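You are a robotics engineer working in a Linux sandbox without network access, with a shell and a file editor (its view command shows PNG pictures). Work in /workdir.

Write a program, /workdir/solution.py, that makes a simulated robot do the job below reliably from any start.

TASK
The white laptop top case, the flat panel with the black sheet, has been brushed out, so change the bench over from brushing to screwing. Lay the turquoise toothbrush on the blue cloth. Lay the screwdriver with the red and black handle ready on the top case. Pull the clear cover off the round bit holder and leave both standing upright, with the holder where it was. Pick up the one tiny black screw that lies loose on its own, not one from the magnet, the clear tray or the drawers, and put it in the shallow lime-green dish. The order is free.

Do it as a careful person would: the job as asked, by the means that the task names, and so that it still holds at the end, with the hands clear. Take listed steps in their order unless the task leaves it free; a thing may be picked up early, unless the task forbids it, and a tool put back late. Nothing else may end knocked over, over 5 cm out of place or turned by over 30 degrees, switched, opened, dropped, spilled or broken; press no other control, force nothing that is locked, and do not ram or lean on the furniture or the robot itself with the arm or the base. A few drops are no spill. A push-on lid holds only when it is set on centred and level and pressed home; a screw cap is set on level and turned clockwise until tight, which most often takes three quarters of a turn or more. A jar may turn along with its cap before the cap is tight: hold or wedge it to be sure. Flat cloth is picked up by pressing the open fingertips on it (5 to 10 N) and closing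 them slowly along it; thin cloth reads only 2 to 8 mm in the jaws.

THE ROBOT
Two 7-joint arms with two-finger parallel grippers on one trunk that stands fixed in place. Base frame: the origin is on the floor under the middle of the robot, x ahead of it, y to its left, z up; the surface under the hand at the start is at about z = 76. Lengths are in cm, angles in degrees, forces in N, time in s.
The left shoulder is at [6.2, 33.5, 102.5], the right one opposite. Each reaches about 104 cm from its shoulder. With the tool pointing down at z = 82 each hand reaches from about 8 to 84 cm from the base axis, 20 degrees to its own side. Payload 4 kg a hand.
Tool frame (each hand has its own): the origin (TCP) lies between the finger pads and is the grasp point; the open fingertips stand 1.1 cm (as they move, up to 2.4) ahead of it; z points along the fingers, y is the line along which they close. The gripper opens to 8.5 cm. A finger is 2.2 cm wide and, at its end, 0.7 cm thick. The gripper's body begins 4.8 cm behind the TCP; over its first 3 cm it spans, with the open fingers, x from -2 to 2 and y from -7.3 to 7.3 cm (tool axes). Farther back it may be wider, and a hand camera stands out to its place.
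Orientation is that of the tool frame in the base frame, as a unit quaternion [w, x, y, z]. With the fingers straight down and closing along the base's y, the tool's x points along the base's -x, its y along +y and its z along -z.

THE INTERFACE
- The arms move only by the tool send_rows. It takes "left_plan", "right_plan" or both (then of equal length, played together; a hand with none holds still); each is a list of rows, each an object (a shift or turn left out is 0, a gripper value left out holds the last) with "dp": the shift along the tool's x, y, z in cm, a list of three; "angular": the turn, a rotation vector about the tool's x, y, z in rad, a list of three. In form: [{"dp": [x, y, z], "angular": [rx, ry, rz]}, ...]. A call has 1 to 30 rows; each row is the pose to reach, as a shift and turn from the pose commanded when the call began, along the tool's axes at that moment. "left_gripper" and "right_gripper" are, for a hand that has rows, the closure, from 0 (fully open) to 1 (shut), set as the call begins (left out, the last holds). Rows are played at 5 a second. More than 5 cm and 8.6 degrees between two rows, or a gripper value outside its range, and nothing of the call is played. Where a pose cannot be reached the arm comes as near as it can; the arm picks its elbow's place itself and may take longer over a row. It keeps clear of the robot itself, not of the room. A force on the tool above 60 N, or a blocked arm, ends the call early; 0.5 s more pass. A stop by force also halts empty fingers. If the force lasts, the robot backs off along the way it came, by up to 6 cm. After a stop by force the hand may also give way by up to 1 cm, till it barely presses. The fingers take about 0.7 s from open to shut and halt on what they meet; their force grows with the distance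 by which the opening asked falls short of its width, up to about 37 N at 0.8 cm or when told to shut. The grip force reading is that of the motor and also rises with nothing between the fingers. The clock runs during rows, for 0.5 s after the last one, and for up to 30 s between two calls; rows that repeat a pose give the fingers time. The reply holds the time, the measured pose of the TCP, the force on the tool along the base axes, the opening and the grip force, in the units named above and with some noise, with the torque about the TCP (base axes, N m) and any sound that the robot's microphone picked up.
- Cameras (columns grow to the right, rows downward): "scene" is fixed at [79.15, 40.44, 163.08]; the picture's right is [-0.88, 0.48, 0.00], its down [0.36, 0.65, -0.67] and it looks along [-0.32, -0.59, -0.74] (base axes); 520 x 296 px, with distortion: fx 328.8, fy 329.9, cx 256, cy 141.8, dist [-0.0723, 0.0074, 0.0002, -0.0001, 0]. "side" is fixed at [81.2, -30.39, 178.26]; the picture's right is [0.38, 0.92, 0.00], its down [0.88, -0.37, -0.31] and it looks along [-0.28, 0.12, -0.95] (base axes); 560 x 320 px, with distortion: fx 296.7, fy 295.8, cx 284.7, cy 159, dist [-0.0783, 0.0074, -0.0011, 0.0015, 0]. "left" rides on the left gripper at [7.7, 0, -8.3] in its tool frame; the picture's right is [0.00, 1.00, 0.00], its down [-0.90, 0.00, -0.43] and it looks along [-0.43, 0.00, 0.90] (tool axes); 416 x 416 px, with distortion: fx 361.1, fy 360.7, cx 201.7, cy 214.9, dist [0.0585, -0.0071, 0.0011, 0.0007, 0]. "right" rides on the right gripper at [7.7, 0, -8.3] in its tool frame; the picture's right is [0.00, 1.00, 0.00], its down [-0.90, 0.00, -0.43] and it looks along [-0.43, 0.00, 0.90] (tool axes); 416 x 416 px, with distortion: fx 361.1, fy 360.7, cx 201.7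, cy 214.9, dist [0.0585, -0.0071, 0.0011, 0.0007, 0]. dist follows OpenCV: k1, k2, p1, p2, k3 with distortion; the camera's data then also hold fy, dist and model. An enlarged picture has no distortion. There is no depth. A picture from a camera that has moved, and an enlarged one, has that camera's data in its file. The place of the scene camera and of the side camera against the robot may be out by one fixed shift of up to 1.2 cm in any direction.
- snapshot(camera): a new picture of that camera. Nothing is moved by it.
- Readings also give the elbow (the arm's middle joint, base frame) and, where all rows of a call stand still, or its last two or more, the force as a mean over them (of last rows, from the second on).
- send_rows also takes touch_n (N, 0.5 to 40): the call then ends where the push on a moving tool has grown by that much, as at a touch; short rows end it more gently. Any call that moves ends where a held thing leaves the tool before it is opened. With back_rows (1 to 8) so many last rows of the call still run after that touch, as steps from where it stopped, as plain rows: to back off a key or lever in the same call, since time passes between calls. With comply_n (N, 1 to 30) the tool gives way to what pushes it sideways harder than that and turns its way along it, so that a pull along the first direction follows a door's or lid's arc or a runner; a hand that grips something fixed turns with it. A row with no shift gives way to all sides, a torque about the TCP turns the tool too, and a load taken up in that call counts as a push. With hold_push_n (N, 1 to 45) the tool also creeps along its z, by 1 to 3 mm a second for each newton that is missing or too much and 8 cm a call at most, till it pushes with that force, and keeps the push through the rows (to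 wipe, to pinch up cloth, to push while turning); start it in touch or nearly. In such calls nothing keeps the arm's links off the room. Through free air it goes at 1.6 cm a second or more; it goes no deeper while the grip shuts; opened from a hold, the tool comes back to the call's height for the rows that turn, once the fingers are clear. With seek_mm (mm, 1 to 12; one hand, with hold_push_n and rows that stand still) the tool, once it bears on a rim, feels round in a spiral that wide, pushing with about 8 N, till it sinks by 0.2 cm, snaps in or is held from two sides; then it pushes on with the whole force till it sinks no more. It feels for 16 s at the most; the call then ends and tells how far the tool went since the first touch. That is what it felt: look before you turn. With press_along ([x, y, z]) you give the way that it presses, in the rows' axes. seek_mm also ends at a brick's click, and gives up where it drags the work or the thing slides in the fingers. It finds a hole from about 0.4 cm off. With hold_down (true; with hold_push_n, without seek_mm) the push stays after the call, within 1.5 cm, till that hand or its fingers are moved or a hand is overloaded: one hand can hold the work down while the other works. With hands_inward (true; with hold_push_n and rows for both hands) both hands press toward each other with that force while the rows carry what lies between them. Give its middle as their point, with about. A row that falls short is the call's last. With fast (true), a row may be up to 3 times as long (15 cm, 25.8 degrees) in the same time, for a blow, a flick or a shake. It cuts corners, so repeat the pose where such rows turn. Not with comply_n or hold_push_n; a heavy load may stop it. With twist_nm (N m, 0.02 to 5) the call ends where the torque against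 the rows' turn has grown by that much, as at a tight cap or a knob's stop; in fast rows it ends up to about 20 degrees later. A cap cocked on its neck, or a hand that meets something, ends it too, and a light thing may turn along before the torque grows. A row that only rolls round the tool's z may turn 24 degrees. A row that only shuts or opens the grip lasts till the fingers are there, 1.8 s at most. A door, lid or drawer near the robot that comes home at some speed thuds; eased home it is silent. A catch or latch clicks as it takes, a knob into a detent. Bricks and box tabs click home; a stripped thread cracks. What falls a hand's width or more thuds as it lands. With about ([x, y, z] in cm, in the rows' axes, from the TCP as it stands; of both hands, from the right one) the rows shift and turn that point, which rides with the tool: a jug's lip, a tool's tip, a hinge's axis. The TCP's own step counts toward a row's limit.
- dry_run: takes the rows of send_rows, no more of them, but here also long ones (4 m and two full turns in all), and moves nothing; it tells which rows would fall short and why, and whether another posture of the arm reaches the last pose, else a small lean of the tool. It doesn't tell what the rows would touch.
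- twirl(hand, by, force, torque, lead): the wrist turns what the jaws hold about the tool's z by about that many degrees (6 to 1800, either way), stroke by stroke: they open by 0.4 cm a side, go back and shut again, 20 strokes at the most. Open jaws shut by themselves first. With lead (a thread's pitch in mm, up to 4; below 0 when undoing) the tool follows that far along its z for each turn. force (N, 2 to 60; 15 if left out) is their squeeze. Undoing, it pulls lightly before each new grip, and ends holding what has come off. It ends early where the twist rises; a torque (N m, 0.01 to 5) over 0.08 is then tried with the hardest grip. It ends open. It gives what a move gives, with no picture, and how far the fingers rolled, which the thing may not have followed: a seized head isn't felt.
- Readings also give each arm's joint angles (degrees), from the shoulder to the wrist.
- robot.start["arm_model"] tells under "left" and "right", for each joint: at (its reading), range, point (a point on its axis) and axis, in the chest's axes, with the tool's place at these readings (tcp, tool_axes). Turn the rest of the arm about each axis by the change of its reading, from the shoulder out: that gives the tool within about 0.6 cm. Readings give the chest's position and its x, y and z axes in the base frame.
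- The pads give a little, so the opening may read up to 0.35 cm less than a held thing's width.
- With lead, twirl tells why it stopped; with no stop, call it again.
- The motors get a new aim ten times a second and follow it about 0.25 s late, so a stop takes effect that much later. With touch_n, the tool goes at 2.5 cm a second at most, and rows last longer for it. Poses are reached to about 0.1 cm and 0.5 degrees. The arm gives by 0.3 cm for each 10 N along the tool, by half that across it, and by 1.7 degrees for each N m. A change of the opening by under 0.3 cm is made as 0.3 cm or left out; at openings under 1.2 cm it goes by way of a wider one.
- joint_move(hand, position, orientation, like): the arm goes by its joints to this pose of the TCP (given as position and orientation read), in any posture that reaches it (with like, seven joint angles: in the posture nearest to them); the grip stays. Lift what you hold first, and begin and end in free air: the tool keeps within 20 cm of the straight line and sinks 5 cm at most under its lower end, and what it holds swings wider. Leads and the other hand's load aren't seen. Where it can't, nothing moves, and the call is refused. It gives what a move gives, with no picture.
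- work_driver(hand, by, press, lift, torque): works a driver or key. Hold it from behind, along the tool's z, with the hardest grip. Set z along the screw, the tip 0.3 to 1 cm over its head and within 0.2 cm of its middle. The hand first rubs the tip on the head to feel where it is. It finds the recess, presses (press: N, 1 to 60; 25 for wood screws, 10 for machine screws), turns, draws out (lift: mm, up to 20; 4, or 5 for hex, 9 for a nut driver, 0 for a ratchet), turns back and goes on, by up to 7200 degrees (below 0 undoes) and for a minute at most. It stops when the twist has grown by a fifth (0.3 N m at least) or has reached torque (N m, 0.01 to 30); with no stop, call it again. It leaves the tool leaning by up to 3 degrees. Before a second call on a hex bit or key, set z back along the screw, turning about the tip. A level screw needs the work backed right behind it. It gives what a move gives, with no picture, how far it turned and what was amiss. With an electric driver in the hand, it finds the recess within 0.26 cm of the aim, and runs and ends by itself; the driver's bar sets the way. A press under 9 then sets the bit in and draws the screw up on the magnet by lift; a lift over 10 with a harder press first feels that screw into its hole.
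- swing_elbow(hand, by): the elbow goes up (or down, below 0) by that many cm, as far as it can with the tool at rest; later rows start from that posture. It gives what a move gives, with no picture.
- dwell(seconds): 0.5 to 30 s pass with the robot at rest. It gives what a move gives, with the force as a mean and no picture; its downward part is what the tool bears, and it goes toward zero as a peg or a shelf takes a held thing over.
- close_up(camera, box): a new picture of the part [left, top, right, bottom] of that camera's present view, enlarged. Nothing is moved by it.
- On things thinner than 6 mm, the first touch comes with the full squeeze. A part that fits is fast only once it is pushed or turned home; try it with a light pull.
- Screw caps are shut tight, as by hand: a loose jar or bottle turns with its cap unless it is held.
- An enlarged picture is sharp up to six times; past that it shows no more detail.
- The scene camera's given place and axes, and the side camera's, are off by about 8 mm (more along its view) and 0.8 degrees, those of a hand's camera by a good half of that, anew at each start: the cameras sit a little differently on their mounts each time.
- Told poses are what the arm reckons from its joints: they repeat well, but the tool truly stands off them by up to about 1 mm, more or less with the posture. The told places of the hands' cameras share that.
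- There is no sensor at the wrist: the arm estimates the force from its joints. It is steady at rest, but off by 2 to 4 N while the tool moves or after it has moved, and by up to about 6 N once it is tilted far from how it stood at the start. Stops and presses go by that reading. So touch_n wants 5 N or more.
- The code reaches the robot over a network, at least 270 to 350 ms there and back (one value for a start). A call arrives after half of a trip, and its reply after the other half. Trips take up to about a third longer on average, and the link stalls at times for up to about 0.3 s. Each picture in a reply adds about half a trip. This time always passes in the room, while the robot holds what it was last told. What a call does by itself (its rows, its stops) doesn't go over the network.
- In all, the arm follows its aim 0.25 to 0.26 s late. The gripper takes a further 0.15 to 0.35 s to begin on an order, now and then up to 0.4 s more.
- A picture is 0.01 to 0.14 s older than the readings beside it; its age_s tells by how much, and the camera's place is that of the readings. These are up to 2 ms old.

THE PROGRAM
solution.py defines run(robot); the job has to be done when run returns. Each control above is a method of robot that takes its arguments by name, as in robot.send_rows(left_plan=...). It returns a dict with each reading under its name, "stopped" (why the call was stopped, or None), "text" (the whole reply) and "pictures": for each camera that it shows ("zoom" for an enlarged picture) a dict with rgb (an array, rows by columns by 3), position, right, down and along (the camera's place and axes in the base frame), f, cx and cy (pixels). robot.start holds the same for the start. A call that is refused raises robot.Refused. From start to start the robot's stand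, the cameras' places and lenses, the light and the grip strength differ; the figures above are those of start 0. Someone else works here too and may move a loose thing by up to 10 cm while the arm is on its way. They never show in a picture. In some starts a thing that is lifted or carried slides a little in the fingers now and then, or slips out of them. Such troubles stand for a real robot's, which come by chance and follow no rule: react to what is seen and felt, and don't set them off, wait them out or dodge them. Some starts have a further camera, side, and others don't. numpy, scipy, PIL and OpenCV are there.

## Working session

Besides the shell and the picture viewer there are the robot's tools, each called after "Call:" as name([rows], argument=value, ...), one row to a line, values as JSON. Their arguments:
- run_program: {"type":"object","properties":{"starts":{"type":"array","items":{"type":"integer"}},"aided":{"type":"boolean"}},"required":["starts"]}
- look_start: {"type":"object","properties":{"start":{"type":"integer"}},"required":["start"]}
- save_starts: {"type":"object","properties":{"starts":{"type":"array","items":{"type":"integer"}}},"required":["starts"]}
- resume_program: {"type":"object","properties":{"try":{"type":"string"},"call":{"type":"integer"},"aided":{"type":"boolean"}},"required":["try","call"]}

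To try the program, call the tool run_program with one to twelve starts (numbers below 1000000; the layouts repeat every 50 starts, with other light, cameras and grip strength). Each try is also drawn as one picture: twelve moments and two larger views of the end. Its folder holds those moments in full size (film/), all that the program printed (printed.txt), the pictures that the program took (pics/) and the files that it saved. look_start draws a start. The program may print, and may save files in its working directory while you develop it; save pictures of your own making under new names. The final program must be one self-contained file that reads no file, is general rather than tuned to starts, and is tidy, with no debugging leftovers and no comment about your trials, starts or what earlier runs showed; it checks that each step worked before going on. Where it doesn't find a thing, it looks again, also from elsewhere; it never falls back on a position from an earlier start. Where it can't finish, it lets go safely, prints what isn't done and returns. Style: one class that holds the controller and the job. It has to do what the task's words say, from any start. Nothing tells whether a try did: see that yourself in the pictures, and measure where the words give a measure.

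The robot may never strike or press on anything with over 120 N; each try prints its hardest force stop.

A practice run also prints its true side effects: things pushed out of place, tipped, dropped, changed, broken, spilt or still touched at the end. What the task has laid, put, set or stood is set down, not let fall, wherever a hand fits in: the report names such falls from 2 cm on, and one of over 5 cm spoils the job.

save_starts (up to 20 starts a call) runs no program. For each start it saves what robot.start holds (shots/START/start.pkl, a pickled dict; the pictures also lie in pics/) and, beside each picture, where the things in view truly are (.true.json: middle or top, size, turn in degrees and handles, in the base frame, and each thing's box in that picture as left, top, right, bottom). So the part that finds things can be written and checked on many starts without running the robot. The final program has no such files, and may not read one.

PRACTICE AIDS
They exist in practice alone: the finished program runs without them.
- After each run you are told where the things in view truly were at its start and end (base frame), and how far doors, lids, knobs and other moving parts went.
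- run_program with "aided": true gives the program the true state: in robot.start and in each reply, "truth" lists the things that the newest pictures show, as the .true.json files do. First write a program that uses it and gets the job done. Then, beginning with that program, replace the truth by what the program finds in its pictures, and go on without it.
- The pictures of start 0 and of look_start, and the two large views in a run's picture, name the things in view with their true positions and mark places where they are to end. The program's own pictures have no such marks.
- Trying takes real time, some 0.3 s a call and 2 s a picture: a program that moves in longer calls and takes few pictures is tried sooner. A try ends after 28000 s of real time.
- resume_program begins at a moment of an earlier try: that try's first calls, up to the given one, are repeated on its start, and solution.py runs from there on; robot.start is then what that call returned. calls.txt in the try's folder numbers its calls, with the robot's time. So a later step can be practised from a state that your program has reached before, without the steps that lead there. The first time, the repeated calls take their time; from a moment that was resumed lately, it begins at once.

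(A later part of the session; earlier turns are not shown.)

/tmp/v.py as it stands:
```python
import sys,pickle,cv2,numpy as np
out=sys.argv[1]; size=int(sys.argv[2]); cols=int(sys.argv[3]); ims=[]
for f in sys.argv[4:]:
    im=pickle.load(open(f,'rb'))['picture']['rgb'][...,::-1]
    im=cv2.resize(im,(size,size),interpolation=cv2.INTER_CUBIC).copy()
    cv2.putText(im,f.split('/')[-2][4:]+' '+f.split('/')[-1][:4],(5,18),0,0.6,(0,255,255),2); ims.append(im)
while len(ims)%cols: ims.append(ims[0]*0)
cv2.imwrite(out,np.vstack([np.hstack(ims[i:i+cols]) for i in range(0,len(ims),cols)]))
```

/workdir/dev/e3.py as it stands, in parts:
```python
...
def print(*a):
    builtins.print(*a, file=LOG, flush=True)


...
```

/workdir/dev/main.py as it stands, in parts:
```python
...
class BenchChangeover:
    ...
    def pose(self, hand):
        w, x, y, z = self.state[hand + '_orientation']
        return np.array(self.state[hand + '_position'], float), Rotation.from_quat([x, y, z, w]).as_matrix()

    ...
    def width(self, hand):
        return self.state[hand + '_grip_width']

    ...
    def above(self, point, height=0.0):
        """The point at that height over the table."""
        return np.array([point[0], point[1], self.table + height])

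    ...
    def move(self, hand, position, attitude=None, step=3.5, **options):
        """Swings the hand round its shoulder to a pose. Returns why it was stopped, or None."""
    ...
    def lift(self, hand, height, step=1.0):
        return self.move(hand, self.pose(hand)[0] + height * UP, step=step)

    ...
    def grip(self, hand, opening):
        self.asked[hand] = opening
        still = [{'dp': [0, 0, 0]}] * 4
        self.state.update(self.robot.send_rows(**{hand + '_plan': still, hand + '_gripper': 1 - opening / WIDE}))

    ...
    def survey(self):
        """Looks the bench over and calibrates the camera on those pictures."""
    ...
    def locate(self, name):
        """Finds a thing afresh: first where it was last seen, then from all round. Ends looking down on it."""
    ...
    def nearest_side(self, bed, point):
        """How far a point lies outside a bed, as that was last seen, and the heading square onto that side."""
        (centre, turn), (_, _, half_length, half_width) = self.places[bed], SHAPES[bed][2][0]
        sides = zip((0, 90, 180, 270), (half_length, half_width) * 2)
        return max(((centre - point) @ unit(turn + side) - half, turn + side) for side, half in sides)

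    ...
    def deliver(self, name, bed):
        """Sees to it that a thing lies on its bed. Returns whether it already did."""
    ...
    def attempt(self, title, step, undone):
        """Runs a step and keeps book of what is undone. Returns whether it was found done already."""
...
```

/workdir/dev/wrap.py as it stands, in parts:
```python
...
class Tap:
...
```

```bash
cd /workdir && grep -E "^#[0-9]+ (locate|candidates) \(tooth" runs/018_start32/log.txt | head -8 | cut -c1-140; grep -E "^#(4[0-9]|5[0-9]|6[0-4]) (move|grip|fit)" runs/018_start32/log.txt | cut -c1-200 | sed -E 's/ +/ /g; s/ F \[.*\] w/ w/'; ls runs/018_start32/v0[4-7]*
```

```text
#23 candidates (toothbrush (view view view))  -> ([ 75.88 -24.6   77.07]) 
#27 candidates (toothbrush (view))  -> ([ 75.96 -24.54  77.07]) 
#28 locate (toothbrush)  -> [ 75.88 -24.63  77.07] 
#31 candidates (toothbrush (view))  -> ([ 75.98 -24.56  77.07]) 
#32 locate (toothbrush)  -> [ 75.98 -24.56  77.07] 
#51 candidates (toothbrush (view))  -> ([ 68.81 -21.66  77.07]) 
#52 locate (toothbrush)  -> [ 68.73 -21.83  77.07] 
#65 candidates (toothbrush (view))  -> ([ 64.83 -25.04  77.07]) 
#40 move (right [56.46 1. 81.83] (80.00 20 0)) {'step': 2} -> None at [56.39 0.93 81.79] w 1.48 j [ 12 49 -24 85 4 37 51] t 87.5
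#41 move (right [ 68.46 -24. 81.83] (80.00 20 0)) {'step': 2} -> None at [ 68.53 -23.91 81.87] w 1.44 j [-14 58 -29 67 5 56 76] t 92.1
#42 move (right [ 68.46 -24. 80.23]) {'step': 0.5, 'touch_n': 6} -> None at [ 68.42 -24.12 80.11] w 1.44 j [-15 59 -29 68 6 54 77] t 93.7
#43 move (right [ 68.46 -24. 77.63]) {'step': 0.1, 'touch_n': 5} -> stopped in row 20 (right hand): the force on the tool changed by as much as was asked; the at [ 68.48 -23.95 78.65] F [0.5, -0.4
#44 move (right [ 68.48 -23.95 78.95]) {'step': 1.0} -> None at [ 68.43 -23.97 78.96] w 1.44 j [-15 60 -28 68 6 52 77] t 99.6
#45 grip (right 2.94) -> None at [ 68.44 -23.96 78.96] w 2.92 j [-15 60 -28 68 6 52 77] t 101.7
#46 move (right [ 68.44 -23.96 90.97]) {'step': 2.5} -> None at [ 68.43 -23.96 90.92] w 2.92 j [-14 51 -30 61 4 66 74] t 103.5
#47 move (right [ 65.43 -24.39 107.2 ] (8.05 25 0) 3.50) -> None at [ 65.35 -24.41 107.22] w 2.92 j [ 4 22 -6 79 4 53 -2] t 106.6
#48 grip (right 8.50) -> None at [ 65.35 -24.41 107.19] w 8.5 j [ 4 22 -7 79 4 53 -2] t 109.2
#49 move (right [ 65.43 -24.39 107.2 ] (8.05 25 0) 3.50) -> None at [ 65.5 -24.35 107.24] w 8.5 j [ 4 23 -6 78 4 54 -3] t 110.3
#52 fit_shape (view toothbrush [ 68.81 -21.66 77.07] 3) -> ([ 68.73 -21.83 77.07] 81 0.95 1.00) 
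#53 grip (right 3.60) -> None at [ 65.49 -24.35 107.24] w 3.64 j [ 4 23 -6 78 4 54 -3] t 115.1
#54 move (right [ 68.11 -25.69 83.13] (81.00 20 0) 3.50) -> None at [ 67.96 -25.75 83.04] w 3.64 j [-17 56 -30 67 6 57 78] t 118.3
#55 move (right [ 68.11 -25.69 80.23]) {'step': 0.5, 'touch_n': 6} -> None at [ 68.11 -25.69 80.29] w 3.64 j [-17 59 -30 68 7 54 78] t 120.4
#56 move (right [ 68.11 -25.69 77.63]) {'step': 0.1, 'touch_n': 5} -> stopped in row 21 (right hand): the force on the tool changed by as much as was asked; the at [ 68.14 -25.72 78.61] F [-0.5, 1.5
#57 move (right [ 68.14 -25.72 78.91]) {'step': 1.0} -> None at [ 68.12 -25.72 78.84] w 3.64 j [-17 60 -30 68 7 53 78] t 126.3
#58 grip (right 0) -> None at [ 68.13 -25.73 78.85] w 0.0 j [-17 60 -30 68 7 53 78] t 128.6
#59 move (right [ 68.13 -25.73 82.05]) {'step': 1.0} -> None at [ 68.07 -25.71 82.12] w 0.0 j [-17 57 -30 67 6 56 78] t 130.2
#60 move (right [ 68.07 -25.71 90.97]) {'step': 2.5} -> None at [ 68.12 -25.64 91. ] w 0.0 j [-17 51 -31 62 5 67 76] t 132.1
#61 move (right [ 65.05 -26.05 107.2 ] (6.50 25 0) 3.50) -> None at [ 65.08 -26.17 107.16] w 0.0 j [ 2 22 -8 80 4 53 -3] t 135.1
#62 grip (right 8.50) -> None at [ 65.07 -26.1 107.17] w 8.53 j [ 2 22 -8 80 4 53 -3] t 137.8
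#63 move (right [ 65.05 -26.05 107.2 ] (6.50 25 0) 3.50) -> None at [ 65.06 -25.97 107.17] w 8.53 j [ 2 22 -8 79 4 54 -3] t 138.8
runs/018_start32/v051_-24.pkl
runs/018_start32/v052_-24.pkl
runs/018_start32/v065_-26.pkl
runs/018_start32/v066_-26.pkl
```

```bash
cd /workdir/dev && cat > x4.py <<'EOF'


class X(BenchChangeover):
    def carry(self, name, contact, attitude):
        if self.drops:
            self.move('right', self.above(self.home + [*self.drops.pop(0), 0], 5.8), step=2)
            self.lift('right', -1)
            self.grip('right', 2); self.grip('right', 0)
            self.places[name] = (self.pose('right')[0], None)
            return False
        return super().carry(name, contact, attitude)

    def take(self, name, *a):
        p = self.places[name][0]
        r = super().take(name, *a)
        print(self.robot.n, 'take', np.round(p - self.home, 1)[:2], 'room %.1f' % self.nearest_side('dish', p)[0], r, self.width('right'))
        return r

    def run(self):
        self.survey()
        self.locate('top case')
        self.home = self.locate('screw')
        self.drops = [(-4, 2.5), (-11.2, 3), (-11.5, 7), (-16, 2.3), (-11.4, 10)]
        undone = {}
        for _ in range(3):
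            self.attempt('screw', lambda: self.deliver('screw', 'dish'), undone)
            print(undone)
            if not undone: break


def run(robot):
    X(Tap(robot)).run()
EOF
cat main.py wrap.py x4.py > ../solution.py
```

```text
(no output)
```

Call:
run_program(starts=[4,1,12], aided=true)

```text
start 4: the program ran to its end; ended at 370 s after 267 calls; force stops 0; side effects: bracket screw was let fall 2 cm into its place; picture: runs/019_start4/film.png
truly, at the start (base frame, cm): old toothbrush middle [81.0, -24.3, 77.3], turned 37.0 degrees; microfibre cloth middle [62.3, 8.8, 76.3], its own corners [[53.4, 17.0, 76.3], [54.1, 0.4, 76.3], [70.7, 0.8, 76.3], [70.1, 17.4, 76.3]], 100% lying open; red precision screwdriver middle [72.1, -7.0, 76.8], turned -90.0 degrees; laptop top case middle [93.3, -17.1, 76.8], turned -93.0 degrees; bit holder middle [56.0, -45.0, 78.3], turned -90.0 degrees; green parts dish middle [60.0, -27.0, 76.9], turned -90.0 degrees; clear bit cover middle [56.0, -45.0, 82.9], turned -90.0 degrees; touchpad bracket middle [79.8, -4.8, 76.2], turned -94.0 degrees
truly, at the end (base frame, cm): old toothbrush middle [81.0, -24.3, 77.3], turned 37.0 degrees; microfibre cloth middle [62.3, 8.8, 76.3], its own corners [[53.4, 17.0, 76.3], [54.1, 0.4, 76.3], [70.7, 0.8, 76.3], [70.1, 17.4, 76.3]], 100% lying open; red precision screwdriver middle [72.1, -7.0, 76.8], turned -90.0 degrees; laptop top case middle [93.3, -17.1, 76.8], turned -93.0 degrees; bit holder middle [56.0, -45.0, 78.3], turned -90.0 degrees; green parts dish middle [60.0, -27.0, 76.9], turned -90.0 degrees; clear bit cover middle [56.0, -45.0, 82.9], turned -90.0 degrees; driver bit middle [55.0, -46.0, 80.9], turned -90.0 degrees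; driver bit middle [56.0, -46.4, 80.9], turned -90.0 degrees; driver bit middle [54.6, -45.0, 80.9], turned -90.0 degrees; driver bit middle [57.0, -46.0, 80.9], turned -90.0 degrees; driver bit middle [55.0, -44.0, 80.9], turned -90.0 degrees; opened laptop middle [76.7, -59.3, 76.9], turned -100.0 degrees; laptop fan middle [74.9, -49.8, 77.2], turned to -0.0 degrees (shut 0.0, open 360.0)
truly, parts that move: laptop fan turns from 0 (shut) to 360 (open) degrees: -0 at the start, -0 to -0 on the way, -0 at the end; top tower drawer slides from 0 (shut) to 95 (open) mm: 0 at the start, 0 to 0 on the way, 0 at the end; laptop lid turns from 0 (shut) to 130 (open) degrees: 108.5 at the start, 108.5 to 108.5 on the way, 108.5 at the end; tape roll turns from 0 (shut) to 360 (open) degrees: -0 at the start, -0 to -0 on the way, -0 at the end; spray button slides from 0 (shut) to 2 (open) mm: -0 at the start, -0 to -0 on the way, -0 at the end; fourth tower drawer slides from 0 (shut) to 95 (open) mm: 0 at the start, 0 to 0 on the way, 0 at the end; third tower drawer slides from 0 (shut) to 95 (open) mm: 0 at the start, 0 to 0 on the way, 0 at the end
43 take [ 0. -0.] room 12.5 True 0.48
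68 take [-4.3  1.7] room 8.2 True 0.15
{'screw': RuntimeError('the screw was not found')}
{'screw': RuntimeError('the screw was not found')}
{'screw': RuntimeError('the screw was not found')}

start 1: the program ran to its end; ended at 380 s after 309 calls; force stops 0; side effects: none; picture: runs/019_start1/film.png
truly, at the start (base frame, cm): old toothbrush middle [76.0, -29.3, 77.3], turned 37.0 degrees; microfibre cloth middle [57.3, 3.8, 76.3], its own corners [[48.4, 12.0, 76.3], [49.1, -4.6, 76.3], [65.7, -4.2, 76.3], [65.1, 12.4, 76.3]], 100% lying open; red precision screwdriver middle [67.1, -12.0, 76.8], turned -90.0 degrees; laptop top case middle [88.3, -22.1, 76.8], turned -93.0 degrees; bit holder middle [51.0, -50.0, 78.3], turned -90.0 degrees; green parts dish middle [55.0, -32.0, 76.9], turned -90.0 degrees; clear bit cover middle [51.0, -50.0, 82.9], turned -90.0 degrees; laptop fan middle [69.9, -54.8, 77.2], turned to -0.0 degrees (shut 0.0, open 360.0)
truly, at the end (base frame, cm): old toothbrush middle [76.0, -29.3, 77.3], turned 36.0 degrees; microfibre cloth middle [57.3, 3.8, 76.3], its own corners [[48.4, 12.0, 76.3], [49.1, -4.6, 76.3], [65.7, -4.2, 76.3], [65.1, 12.4, 76.3]], 100% lying open; red precision screwdriver middle [67.1, -12.0, 76.8], turned -90.0 degrees; laptop top case middle [88.3, -22.1, 76.8], turned -93.0 degrees; bit holder middle [51.0, -50.0, 78.3], turned -90.0 degrees; green parts dish middle [55.0, -32.0, 76.9], turned -90.0 degrees; clear bit cover middle [51.0, -50.0, 82.9], turned -90.0 degrees; opened laptop middle [71.7, -64.3, 76.9], turned -100.0 degrees; laptop fan middle [69.9, -54.8, 77.2], turned to -0.0 degrees (shut 0.0, open 360.0); hard drive middle [75.4, -58.2, 77.8], turned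 -78.0 degrees; laptop lid middle [83.9, -66.5, 86.6], turned to 108.5 degrees (shut 0.0, open 130.0)
truly, parts that move: laptop fan turns from 0 (shut) to 360 (open) degrees: -0 at the start, -0 to -0 on the way, -0 at the end; laptop lid turns from 0 (shut) to 130 (open) degrees: 108.5 at the start, 108.5 to 108.5 on the way, 108.5 at the end; top tower drawer slides from 0 (shut) to 95 (open) mm: 0 at the start, 0 to 0 on the way, 0 at the end; fourth tower drawer slides from 0 (shut) to 95 (open) mm: 0 at the start, 0 to 0 on the way, 0 at the end; tape roll turns from 0 (shut) to 360 (open) degrees: -0 at the start, -0 to -0 on the way, -0 at the end; third tower drawer slides from 0 (shut) to 95 (open) mm: 0 at the start, 0 to 0 on the way, 0 at the end
44 take [-0. -0.] room 12.4 True 0.48
69 take [-4.1  2.6] room 8.3 True 0.48
{'screw': RuntimeError('the screw was not found')}
{'screw': RuntimeError('the screw was not found')}
{'screw': RuntimeError('the screw was not found')}

start 12: the program ran to its end; ended at 357 s after 207 calls; force stops 0; side effects: none; picture: runs/019_start12/film.png
truly, at the start (base frame, cm): old toothbrush middle [71.0, -19.3, 77.3], turned 37.0 degrees; microfibre cloth middle [52.3, 13.8, 76.3], its own corners [[43.4, 22.0, 76.3], [44.1, 5.4, 76.3], [60.7, 5.8, 76.3], [60.1, 22.4, 76.3]], 100% lying open; red precision screwdriver middle [62.1, -2.0, 76.8], turned -90.0 degrees; laptop top case middle [83.3, -12.1, 76.8], turned -93.0 degrees; bit holder middle [46.0, -40.0, 78.3], turned -90.0 degrees; green parts dish middle [50.0, -22.0, 76.9], turned -90.0 degrees; clear bit cover middle [46.0, -40.0, 82.9], turned -90.0 degrees; laptop fan middle [64.9, -44.8, 77.2], turned to -0.0 degrees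 (shut 0.0, open 360.0); hard drive middle [70.4, -48.2, 77.8], turned -78.0 degrees; opened laptop middle [66.7, -54.3, 76.9], turned -100.0 degrees; laptop lid middle [78.9, -56.5, 86.6], turned to 108.5 degrees (shut 0.0, open 130.0)
truly, at the end (base frame, cm): old toothbrush middle [71.0, -19.3, 77.3], turned 37.0 degrees; microfibre cloth middle [52.3, 13.8, 76.3], its own corners [[43.4, 22.0, 76.3], [44.1, 5.4, 76.3], [60.7, 5.8, 76.3], [60.1, 22.4, 76.3]], 100% lying open; red precision screwdriver middle [62.1, -2.0, 76.8], turned -90.0 degrees; laptop top case middle [83.3, -12.1, 76.8], turned -93.0 degrees; bit holder middle [46.0, -40.0, 78.3], turned -90.0 degrees; bracket screw middle [49.1, -21.8, 76.6], turned 134.0 degrees; green parts dish middle [50.0, -22.0, 76.9], turned -90.0 degrees; clear bit cover middle [46.0, -40.0, 82.9], turned -90.0 degrees; driver bit middle [47.4, -40.0, 80.9], turned -90.0 degrees; driver bit middle [44.6, -40.0, 80.9], turned -90.0 degrees; driver bit middle [45.0, -41.0, 80.9], turned -90.0 degrees; driver bit middle [46.0, -41.4, 80.9], turned -90.0 degrees; laptop fan middle [64.9, -44.8, 77.2], turned to -0.0 degrees (shut 0.0, open 360.0); keyboard ribbon middle [76.8, -13.5, 77.2], its own corners [[71.8, -12.2, 76.5], [71.8, -14.6, 76.9], [81.8, -14.9, 77.0], [82.0, -12.5, 77.0]], 100% lying open; hard drive middle [70.4, -48.2, 77.8], turned -78.0 degrees; touchpad bracket middle [69.8, 0.2, 76.2], turned -94.0 degrees
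truly, parts that move: laptop fan turns from 0 (shut) to 360 (open) degrees: -0 at the start, -0 to -0 on the way, -0 at the end; laptop lid turns from 0 (shut) to 130 (open) degrees: 108.5 at the start, 108.5 to 108.5 on the way, 108.5 at the end; spray button slides from 0 (shut) to 2 (open) mm: -0 at the start, -0 to -0 on the way, -0 at the end; top tower drawer slides from 0 (shut) to 95 (open) mm: 0 at the start, 0 to 0 on the way, 0 at the end; regulator power button slides from 0 (shut) to 2 (open) mm: -0 at the start, -0 to -0 on the way, -0 at the end; fourth tower drawer slides from 0 (shut) to 95 (open) mm: 0 at the start, 0 to 0 on the way, 0 at the end; third tower drawer slides from 0 (shut) to 95 (open) mm: 0 at the start, 0 to 0 on the way, 0 at the end; tape roll turns from 0 (shut) to 360 (open) degrees: -0 at the start, -0 to -0 on the way, -0 at the end
56 take [ 0. -0.] room 12.5 True 0.48
81 take [-3.6  1.3] room 8.9 True 0.12
106 take [-11.5   1.9] room 1.7 True 0.48
131 take [-11.5   7.6] room 1.0 True 0.4
{'screw': RuntimeError('the screw does not lie on the dish')}
164 take [-17.    2.4] room 1.2 True 0.44
189 take [-11.5  10.6] room 0.9 True 0.12
{}
```

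```bash
cd /workdir/runs; for s in 4 1; do grep -E "^#(7[5-9]|8[0-9]) (cand|dark|conf)" 019_start$s/log.txt | grep -v dish | sed -E 's/ +/ /g' | cut -c1-200; done; echo; grep -E "^#([2-5][0-9]) (cand|loc)" 019_start12/log.txt | grep screw | sed -E 's/ +/ /g' | cut -c1-200; python3 /tmp/v.py /tmp/a.png 400 4 $(ls 019_start4/v08* | head -4) $(ls 019_start1/v08* | head -4)
```

```text
#82 candidates (screw (view view)) -> ([ 86.73 -55.88 76.52] [ 52.63 -47.43 76.52] [ 89.72 -58.36 76.52]) 
#83 dark_specks (view [ 86.73 -55.88 76.52] 2.50 30) -> ((0.33 [ 86.75 -55.93 76.52] 0.95)) 
#83 confirm (screw view [ 86.73 -55.88 76.52]) -> None 
#84 dark_specks (view [ 52.63 -47.43 76.52] 2.50 30) -> ((0.28 [ 52.72 -47.49 76.52] 1.27)) 
#84 confirm (screw view [ 52.63 -47.43 76.52]) -> None 
#85 dark_specks (view [ 89.72 -58.36 76.52] 2.50 30) -> () 
#85 confirm (screw view [ 89.72 -58.36 76.52]) -> None 
#89 candidates (screw (view view)) -> ([ 69.51 -51.69 76.52] [ 66.8 -71.81 76.52] [ 39.6 -34.52 76.52] [ 70.01 -72.4 76.52]) 
#83 candidates (screw (view view)) -> ([ 49.92 -38.84 76.29] [ 80.53 -62.22 76.29] [ 81.13 -53.02 76.29] [ 82.11 -60.69 76.29]) 
#84 dark_specks (view [ 49.92 -38.84 76.29] 2.50 30) -> () 
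#84 confirm (screw view [ 49.92 -38.84 76.29]) -> None 
#85 dark_specks (view [ 80.53 -62.22 76.29] 2.50 30) -> ((0.31 [ 82.07 -60.63 76.29] 1.29)) 
#85 confirm (screw view [ 80.53 -62.22 76.29]) -> None 
#86 dark_specks (view [ 81.13 -53.02 76.29] 2.50 30) -> ((0.40 [ 81.11 -52.97 76.29] 0.92)) 
#86 confirm (screw view [ 81.13 -53.02 76.29]) -> None 
#87 dark_specks (view [ 82.11 -60.69 76.29] 2.50 30) -> ((0.26 [ 82.06 -60.69 76.29] 1.01)) 
#87 confirm (screw view [ 82.11 -60.69 76.29]) -> None 

#20 candidates (screw (view view view)) -> ([76.72 19.99 76.33] [ 68.08 -32.93 76.33] [75.27 21.2 76.33] [65.99 -2.11 76.33]) 
#24 candidates (screw (view view)) -> ([80.67 23.96 76.33] [67.44 -1.96 76.33] [77.63 13.45 76.33] [79.6 15.81 76.33]) 
#29 candidates (screw (view view)) -> ([79.42 13.14 76.33] [77.89 14.32 76.33] [76.23 16.66 76.33] [80.64 23.87 76.33]) 
#37 candidates (screw (view view)) -> ([ 68.03 -32.93 76.33] [ 75.42 -38.77 76.33] [ 75.6 -54.85 76.33] [ 76.85 -33.14 76.33]) 
#38 locate (screw) -> [ 68.02 -32.95 76.33] 
#45 candidates (screw (view view)) -> ([ 68.02 -32.95 76.33] [ 70.28 -40.46 76.33] [ 75.41 -38.77 76.33] [ 72.91 -42.03 76.33]) 
#46 locate (screw) -> [ 68.04 -32.96 76.33] 
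```

View /tmp/a.png

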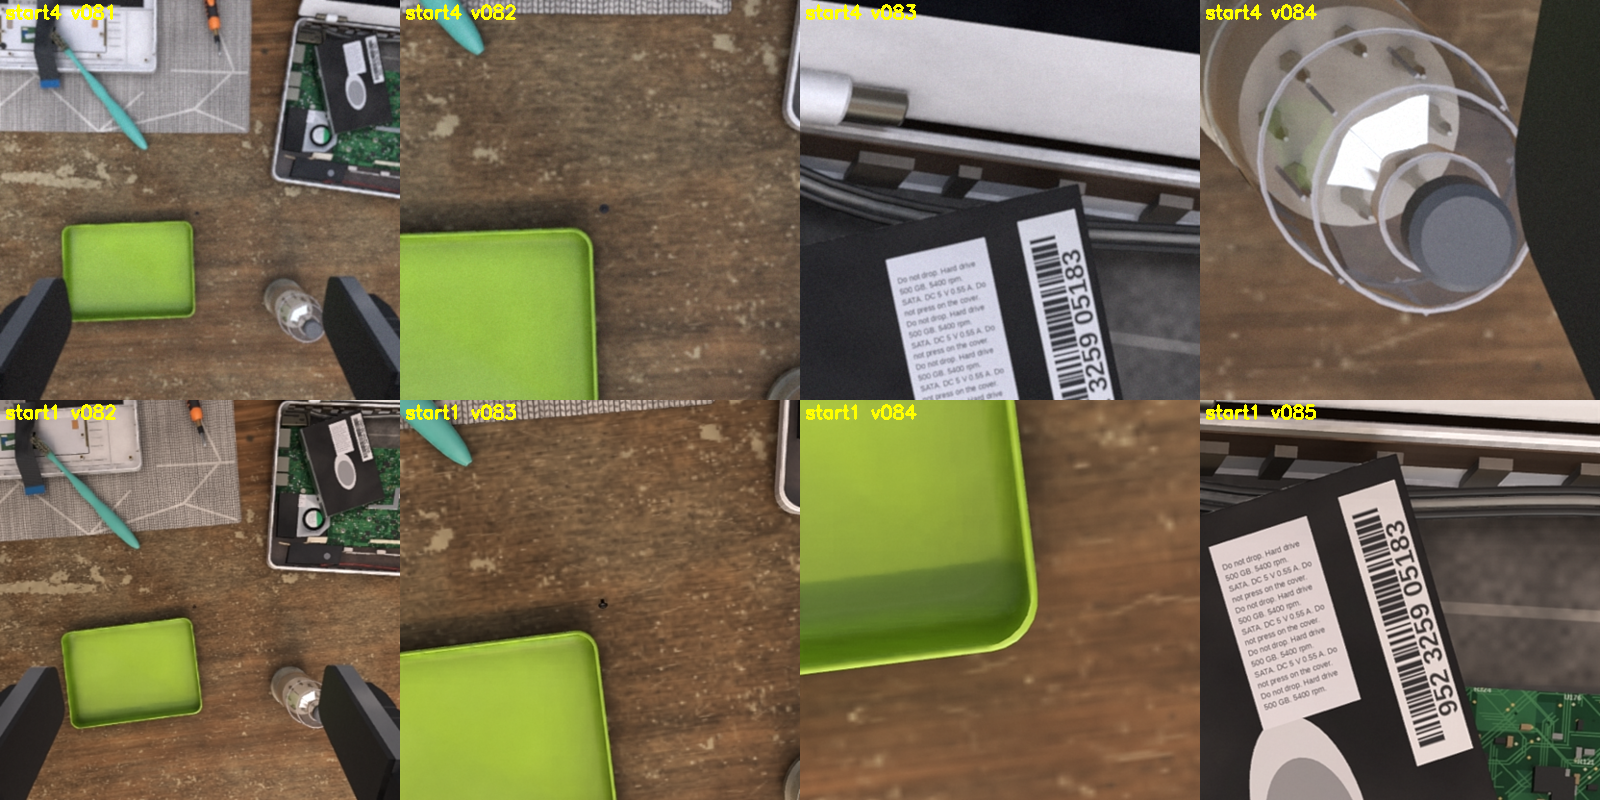

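```bash
cd /workdir; wc -l dev/main.py; sed -n 1,400p dev/main.py
```

```text
765 dev/main.py
"""Changes the bench over from brushing to screwing.

The right hand's camera finds every thing from above. The right hand moves the screw, the screwdriver
and the toothbrush, and holds the bit holder down while the left hand pulls its cover off.
Lengths are in cm and angles in degrees. A hand's attitude is (heading, lean, roll): at (0, 0, 0) the
fingers point down with the camera ahead of them, and a lean swings them up toward the heading.
"""
import cv2
import numpy as np
from scipy.optimize import least_squares
from scipy.spatial.transform import Rotation

UP = np.array([0.0, 0.0, 1.0])
ROUNDS = 3
ATTEMPTS = 4

# The robot.
NOMINAL_TABLE = 76.0
UPPER_ARM, FOREARM, HAND = 42.1, 31.4, 31.0
FINGERS_DOWN = np.diag([1.0, -1.0, -1.0])
WIDE = 8.5
HALF_FINGER = 1.1
CAMERA_PLACE = np.array([7.7, 0.0, -8.3])
CAMERA_AIM = np.array([-0.432, 0.0, 0.902])
REST_BEARING = {'left': 20, 'right': 0}

# Places on the table to look at, as (bearing, distance) from the right shoulder.
SURVEY = ((-15, 54), (8, 72), (38, 62))
FURTHER_VIEWS = ((15, 50), (-12, 72), (28, 78), (50, 52), (-38, 55))
LOOK_HEIGHT = 42.0
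CARRY_HEIGHT = 3.2

# Hue and its spread, range of saturation, range of brightness (white is 1).
COLOURS = {
    'blue': (220, 20, 0.45, 1.0, 0.12, 9.0),
    'lime': (78, 24, 0.40, 1.0, 0.20, 9.0),
    'turquoise': (172, 22, 0.25, 1.0, 0.25, 9.0),
    'red': (354, 14, 0.50, 1.0, 0.28, 9.0),
    'wood': (32, 18, 0.22, 0.75, 0.15, 9.0),
    'orange': (22, 14, 0.55, 1.0, 0.75, 9.0),
    'dull': (0, 180, 0.0, 0.52, 0.0, 9.0),
    'pale': (0, 180, 0.0, 0.27, 0.40, 9.0),
    'grey': (0, 180, 0.0, 0.27, 0.34, 9.0),
    'black': (0, 180, 0.0, 1.0, 0.0, 0.37),
}

# Things that lie flat: height over the table, angle of symmetry, and coloured patches as
# (colour, start and end along the thing's heading, half width). Later patches cover earlier ones.
SHAPES = {
    'cloth': (0.4, 90, [('blue', -8.3, 8.3, 8.3)]),
    'dish': (1.6, 180, [('lime', -5.5, 5.5, 7.5)]),
    'top case': (0.8, 360, [('pale', -9.3, 9.3, 14.3), ('black', -1.8, 6.9, 12.5), ('grey', -0.7, 2.6, 6.6)]),
    'toothbrush': (1.1, 360, [('turquoise', -8.2, 6.0, 0.3), ('turquoise', -7.6, 2.2, 0.55),
                              ('turquoise', -6.5, -2.0, 0.75)]),
    'screwdriver': (1.0, 360, [('dull', -7.8, 7.0, 1.8), ('black', -7.8, -6.2, 0.5), ('red', -6.2, -4.7, 0.8),
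                               ('black', -2.0, 0.1, 0.6), ('red', 0.1, 1.9, 0.7), ('black', 1.9, 3.0, 0.4)]),
}

# Round things that stand: circles as (height, bright radius, darker radii, full contrast).
COVER_CIRCLES = ((4.2, 2.13, (2.01, 2.25), 0.1), (6.3, 1.74, (1.62, 1.86), 0.1), (7.0, 0.9, (0.78, 1.02), 0.1))
HOLDER_CIRCLES = ((4.7, 1.6, (2.6, 2.9), 0.4),)
COVER_SEAT = 2.8
COVER_GRIP_HEIGHT = 3.5
COVER_LIFT = 4.2
COVER_WIDTH = 4.3
HOLDER_WIDTH = 4.5

# What is carried: half the length that has to lie on its bed, the grip point behind its middle, the opening
# to take it with, the widths it may read when held, and how far the fingertips ease off the surface round it.
TOOL_LEANS = (20, 25, 30, 35, 40, 45, 50, 10, 0)
LOADS = {
    'screw': dict(half=0.3, back=0.0, opening=2.0, widths=(0.08, 0.8), ease=0.0, leans=(0, 5, 10, 15, 20, 27, 35)),
    'screwdriver': dict(half=4.5, back=1.5, opening=3.6, widths=(0.9, 2.0), ease=0.3, leans=TOOL_LEANS),
    'toothbrush': dict(half=8.2, back=2.2, opening=3.6, widths=(0.6, 2.0), ease=0.3, leans=TOOL_LEANS),
}

# Where loads are laid: floor over the table, offset across the thing, angle against its sides.
BEDS = {'dish': (0.3, 0.0, 0), 'top case': (0.7, 7.0, 25), 'cloth': (0.4, 0.0, 45)}


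def unit(heading):
    return np.array([np.cos(np.radians(heading)), np.sin(np.radians(heading)), 0.0])


def gap(a, b):
    """The level distance between two points."""
    return np.hypot(a[0] - b[0], a[1] - b[1])


def nearest_turn(angle, period, toward):
    """The angle, plus whole periods, that is nearest to another."""
    return toward + (angle - toward + period / 2) % period - period / 2


def tool_axes(attitude):
    heading, lean, roll = attitude
    return Rotation.from_euler('ZXY', [heading, roll, -lean], degrees=True).as_matrix() @ FINGERS_DOWN


def finger_reach(opening):
    """How far the fingertips stand ahead of the TCP."""
    return 2.4 + 5.715 * (np.sqrt(1 - (opening / 11.43 - 0.103) ** 2) - 0.995)


def pinch_place(point, attitude, width):
    """The TCP's place at which the fingers' lowest edge is level with a point that the pads take."""
    inset = min(HALF_FINGER, 0.15 / np.tan(np.radians(max(attitude[1], 1))))
    return point - inset * unit(attitude[0]) - tool_axes(attitude) @ [-HALF_FINGER, 0, finger_reach(width)]


def grid(radius, scale):
    """Level offsets round a point, scale of them to a cm."""
    steps = np.arange(-int(radius * scale), int(radius * scale) + 1) / scale
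    return np.stack(np.meshgrid(steps, steps, [0.0], indexing='ij'), -1)[:, :, 0]


def band(inner, outer, scale):
    distance = np.linalg.norm(grid(outer, scale), axis=2)
    return ((distance >= inner) & (distance <= outer)).astype(np.uint8)


def mean_over(image, kernel):
    return cv2.filter2D(image.astype(np.float32), -1, kernel / kernel.sum())


def blur(image, sigma):
    return cv2.GaussianBlur(image.astype(np.float32), (0, 0), sigma)


def peaks(score, floor, spacing):
    tops = (score > floor) & (score == cv2.dilate(score, np.ones((spacing, spacing))))
    return list(zip(*np.nonzero(tops)))


def project(view, points):
    local = (points - view['eye']) @ view['axes']
    return local[..., :2] / np.maximum(local[..., 2:], 0.1) * view['focal'] + view['middle']


def chart(view, centre, radius, scale):
    """Redraws a view on the level plane through centre: its points, their colours, and which are seen."""
    points = centre + grid(radius, scale)
    pixels = project(view, points).clip(-9, 9999).astype(np.float32)
    seen = cv2.remap(view['clear'], pixels, None, cv2.INTER_NEAREST) > 0
    return points, cv2.remap(view['rgb'], pixels, None, cv2.INTER_LINEAR), seen


def coloured(rgb, colour):
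    hue, spread, dull, vivid, dark, bright = COLOURS[colour]
    h, s, v = cv2.split(cv2.cvtColor(rgb, cv2.COLOR_RGB2HSV))
    return (abs(nearest_turn(h, 360, hue) - hue) <= spread) & (s >= dull) & (s <= vivid) & (v >= dark) & (v <= bright)


def stencils(patches, heading, offsets):
    """Draws a shape's patches: a mask for each colour."""
    along, across = offsets @ unit(heading), offsets @ unit(heading + 90)
    masks = {patch[0]: np.zeros(along.shape, np.float32) for patch in patches}
    for colour, start, end, half in patches:
        inside = (along >= start) & (along <= end) & (abs(across) <= half)
        for name, mask in masks.items():
            mask[inside] = name == colour
    return masks


def lens(picture):
    matrix = [[picture['f'], 0, picture['cx']], [0, picture.get('fy', picture['f']), picture['cy']], [0, 0, 1]]
    return np.array(matrix, float), np.array(picture.get('dist', np.zeros(5)), float)


def camera_pose(picture, mount):
    """A camera's place and axes, corrected by a shift and a turn on its mount."""
    axes = np.stack([picture['right'], picture['down'], picture['along']], 1)
    return picture['position'] + axes @ mount[:3], axes @ Rotation.from_rotvec(mount[3:], degrees=True).as_matrix()


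class BenchChangeover:
    """The controller and the job. A step that cannot go on raises RuntimeError."""

    def __init__(self, robot):
        self.robot = robot
        self.state = dict(robot.start)
        chest = np.array(self.state['chest position'], float)
        self.shoulder = {hand: chest + self.state['arm_model'][hand]['point'][1] for hand in REST_BEARING}
        self.asked = {hand: WIDE for hand in REST_BEARING}
        self.table = NOMINAL_TABLE
        self.mount = np.zeros(6)
        self.gains = np.ones(3) / 200
        self.overviews = []
        self.places = {}

    # ---- The arms ----

    def pose(self, hand):
        w, x, y, z = self.state[hand + '_orientation']
        return np.array(self.state[hand + '_position'], float), Rotation.from_quat([x, y, z, w]).as_matrix()

    def attitude(self, hand):
        heading, roll, pitch = Rotation.from_matrix(self.pose(hand)[1] @ FINGERS_DOWN).as_euler('ZXY', degrees=True)
        return heading, -pitch, roll

    def width(self, hand):
        return self.state[hand + '_grip_width']

    def bearing(self, hand, point):
        x, y, _ = point - self.shoulder[hand]
        return np.degrees(np.arctan2(y, x))

    def above(self, point, height=0.0):
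        """The point at that height over the table."""
        return np.array([point[0], point[1], self.table + height])

    def outward(self, hand, bearing, distance, height=0.0):
        return self.above(self.shoulder[hand] + distance * unit(bearing), height)

    def reaches(self, hand, position, attitude):
        """Whether the arm takes this pose with its elbow up and its joints off their limits."""
        fingers = tool_axes(attitude)[:, 2]
        wrist = position - HAND * fingers
        arm = wrist - self.shoulder[hand]
        span = np.linalg.norm(arm)
        if not 30 < span < UPPER_ARM + FOREARM - 2:
            return False
        rise = np.arcsin(arm[2] / span) + np.arccos((UPPER_ARM**2 + span**2 - FOREARM**2) / (2 * UPPER_ARM * span))
        elbow = UPPER_ARM * (np.cos(rise) * unit(self.bearing(hand, wrist)) + np.sin(rise) * UP)
        return np.degrees(rise) < 82 and (arm - elbow) @ fingers > FOREARM * np.cos(np.radians(112))

    def move(self, hand, position, attitude=None, step=3.5, **options):
        """Swings the hand round its shoulder to a pose. Returns why it was stopped, or None."""
        attitude = self.attitude(hand) if attitude is None else attitude
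        shoulder = self.shoulder[hand]
        goal = np.array([self.bearing(hand, position), gap(position, shoulder), position[2] - self.table, *attitude])
        for _ in range(4):
            here, axes = self.pose(hand)
            start = np.array([self.bearing(hand, here), gap(here, shoulder), here[2] - self.table, *self.attitude(hand)])
            change = goal - start
            length = np.linalg.norm([np.radians(change[0]) * max(start[1], goal[1]), *change[1:3]])
            count = int(max(length / step, abs(change[3:]).sum() / 7.5)) + 1
            rows = [{'dp': ((self.outward(hand, *row[:3]) - here) @ axes).tolist(),
                     'angular': Rotation.from_matrix(axes.T @ tool_axes(row[3:])).as_rotvec().tolist()}
                    for row in np.linspace(start, goal, count + 1)[1:31]]
            self.state.update(self.robot.send_rows(**{hand + '_plan': rows}, **options))
            miss = np.linalg.norm(self.pose(hand)[0] - position)
            if self.state['stopped'] or (count == len(rows) and (miss < 0.25 or 'touch_n' in options)):
                return self.state['stopped']
        return 'it fell short' if miss > 1 else None

    def travel(self, hand, position, attitude=None, step=3.5):
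        """A move through free air, which has to arrive."""
        stopped = self.move(hand, position, attitude, step)
        if stopped:
            raise RuntimeError(f'the {hand} hand did not arrive: {stopped}')

    def lift(self, hand, height, step=1.0):
        return self.move(hand, self.pose(hand)[0] + height * UP, step=step)

    def touch_down(self, hand, contact, ease=0.0):
        """Lowers the hand till it, or what it holds, bears on something at about that place; then eases off."""
        if self.pose(hand)[0][2] > contact[2] + 2:
            self.move(hand, contact + 1.6 * UP, step=0.5, touch_n=6)
        for _ in range(3):
            before = self.pose(hand)[0][2]
            stopped = self.move(hand, contact - UP, step=0.1, touch_n=5)
            height = self.pose(hand)[0][2]
            if not stopped or height < contact[2] + 0.3 or before - height < 0.2:
                break
        if ease:
            self.lift(hand, ease)

    def grip(self, hand, opening):
        self.asked[hand] = opening
        still = [{'dp': [0, 0, 0]}] * 4
        self.state.update(self.robot.send_rows(**{hand + '_plan': still, hand + '_gripper': 1 - opening / WIDE}))

    def let_go(self, hand, contact, ease=0.0):
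        """Sets down whatever the hand grips, and opens it a little."""
        if self.width(hand) > self.asked[hand] + 0.08:
            self.touch_down(hand, contact, ease)
        self.grip(hand, min(self.width(hand) + 1.5, WIDE))

    def rest(self, hand):
        """Brings an empty hand to its resting pose, with the elbow up and the wrist unwound."""
        bearing = REST_BEARING[hand]
        position, attitude = self.outward(hand, bearing, 46, 31), (bearing, 0, 0)
        x, y, z, w = Rotation.from_matrix(tool_axes(attitude)).as_quat()
        try:
            self.state.update(self.robot.joint_move(hand=hand, position=position.tolist(), orientation=[w, x, y, z],
                                                    like=[-bearing, 22, 0, 77, 0, 81, 0]))
        except self.robot.Refused:
            self.move(hand, position, attitude)

    def clear_away(self, hand):
        """Takes an empty hand up from the table and opens it. A hand that lies flat backs out first."""
        position, (heading, lean, _) = self.pose(hand)[0], self.attitude(hand)
        if position[2] < self.table + 20:
            if lean > 57 and position[2] < self.table + 12:
                position = position - 7 * unit(heading) + 2 * UP
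                self.grip(hand, WIDE)
                self.travel(hand, position, step=1.5)
            self.move(hand, self.above(position, 15), step=2.5)
            self.travel(hand, *self.viewpoint(hand, position))
        if self.asked[hand] < WIDE:
            self.grip(hand, WIDE)

    # ---- The camera ----

    def viewpoint(self, hand, point, height=LOOK_HEIGHT):
        """A pose from which the hand's camera looks at a place, as nearly straight down as it can."""
        bearing = self.bearing(hand, point)
        point = self.outward(hand, bearing, np.clip(gap(point, self.shoulder[hand]), 41, 90))
        for turn, lean in ((0, 25), (0, 30), (35, 25), (70, 25), (0, 35), (0, 40), (70, 15), (0, 45)):
            attitude = (bearing + turn, lean, 0)
            aim = tool_axes(attitude) @ CAMERA_AIM
            position = point + aim * height / aim[2] - tool_axes(attitude) @ CAMERA_PLACE
            if self.reaches(hand, position, attitude):
                return position, attitude
        raise RuntimeError('there is no pose to look from')

    def snapshot(self):
        """A picture of the right hand's camera, once the hand has come to rest."""
        self.state.update(self.robot.dwell(seconds=0.5))
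        return self.robot.snapshot(camera='right')['pictures']['right']

    def develop(self, picture):
        """Makes a view of a picture: undistorted, colour-balanced, and with the fingers masked."""
        matrix, distortion = lens(picture)
        rgb = picture['rgb'] * self.gains
        layers = cv2.undistort(np.dstack([rgb, np.ones(rgb.shape[:2])]).astype(np.float32), matrix, distortion)
        eye, axes = camera_pose(picture, self.mount)
        view = {'eye': eye, 'axes': axes, 'focal': matrix.diagonal()[:2], 'middle': matrix[:2, 2],
                'rgb': layers[..., :3].copy(), 'clear': (layers[..., 3] > 0.99).astype(np.uint8)}
        position, tool = self.pose('right')
        finger = np.array([[1.4, -0.25, 0.1], [1.4, 1.1, 0.1], [1.5, -0.25, -4], [2.1, 4.5, -5.5], [2.1, 0, -6]])
        finger += [0, self.width('right') / 2, finger_reach(self.width('right'))]
        for side in (-1, 1):
            corners = position + np.vstack([finger * [1, side, 1], finger * [-1, side, 1]]) @ tool.T
            cv2.fillConvexPoly(view['clear'], cv2.convexHull(project(view, corners).astype(np.int32)), 0)
        return view

    def look(self):
        return self.develop(self.snapshot())

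    def look_at(self, point):
        self.clear_away('right')
        joints = self.state['right_joint angles']
        if joints[1] < 0 or abs(joints[2]) > 35:
            self.rest('right')
        self.travel('right', *self.viewpoint('right', point))
        return self.look()

    def enlarge(self, view, point, radius):
        """An enlarged part of the present view."""
        size = len(view['rgb'])
        half = max(view['focal'][0] * radius / np.linalg.norm(point - view['eye']), size / 12)
        if half > size / 3:
            return view
        u, v = np.clip(project(view, point), half, size - half)
        box = [int(u - half), int(v - half), int(u + half), int(v + half)]
        return self.develop(self.robot.close_up(camera='right', box=box)['pictures']['zoom'])

    def calibrate(self, pictures):
        """Finds how the camera sits on its mount, and the table's height, from marks that pictures share."""
        def landing(picture, rays, guess):
            eye, axes = camera_pose(picture, guess[:6])
            rays = rays @ axes.T
            return eye[:2] + rays[:, :2] * (NOMINAL_TABLE + guess[6] - eye[2]) / rays[:, 2:]

        def misfit(guess):
            apart = [(landing(*first, guess) - landing(*second, guess)).ravel() for first, second in pairs]
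            return np.concatenate(apart + [0.05 * guess])

        guess, marks, pairs = np.zeros(7), [], []
        sift = cv2.SIFT_create(1500, contrastThreshold=0.012)
        for picture in pictures:
            keys, looks = sift.detectAndCompute(cv2.cvtColor(picture['rgb'], cv2.COLOR_RGB2GRAY), None)
            if len(keys) < 10:
                continue
            pixels = np.array([[key.pt] for key in keys]) - 0.25
            rays = np.c_[cv2.undistortPoints(pixels, *lens(picture))[:, 0], np.ones(len(keys))]
            for other, other_rays, other_looks in marks:
                matches = cv2.BFMatcher().knnMatch(looks, other_looks, k=2)
                matches = [best for best, second in matches if best.distance < 0.8 * second.distance]
                ours, theirs = rays[[m.queryIdx for m in matches]], other_rays[[m.trainIdx for m in matches]]
                near = np.linalg.norm(landing(picture, ours, guess) - landing(other, theirs, guess), axis=1) < 3
                if near.sum() > 5:
                    pairs.append(((picture, ours[near]), (other, theirs[near])))
            marks.append((picture, rays, looks))
        for tolerance in (0.5, 0.15, 0.05):
            guess = least_squares(misfit, guess, loss='cauchy', f_scale=tolerance).x
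        self.mount, self.table = guess[:6], NOMINAL_TABLE + guess[6]

    def balance(self, pictures):
        """Sets the colour gains so that the palest things on the bench are white."""
        pixels = np.concatenate([picture['rgb'].reshape(-1, 3) for picture in pictures]).astype(float)
        unclipped = pixels[pixels.max(1) < 250]
        white = unclipped[unclipped.min(1) >= np.percentile(unclipped.min(1), 94)].mean(0)
        self.gains = white.min() / white / np.percentile(pixels.min(1), 97)

    def survey(self):
        """Looks the bench over and calibrates the camera on those pictures."""
        self.rest('left')
```

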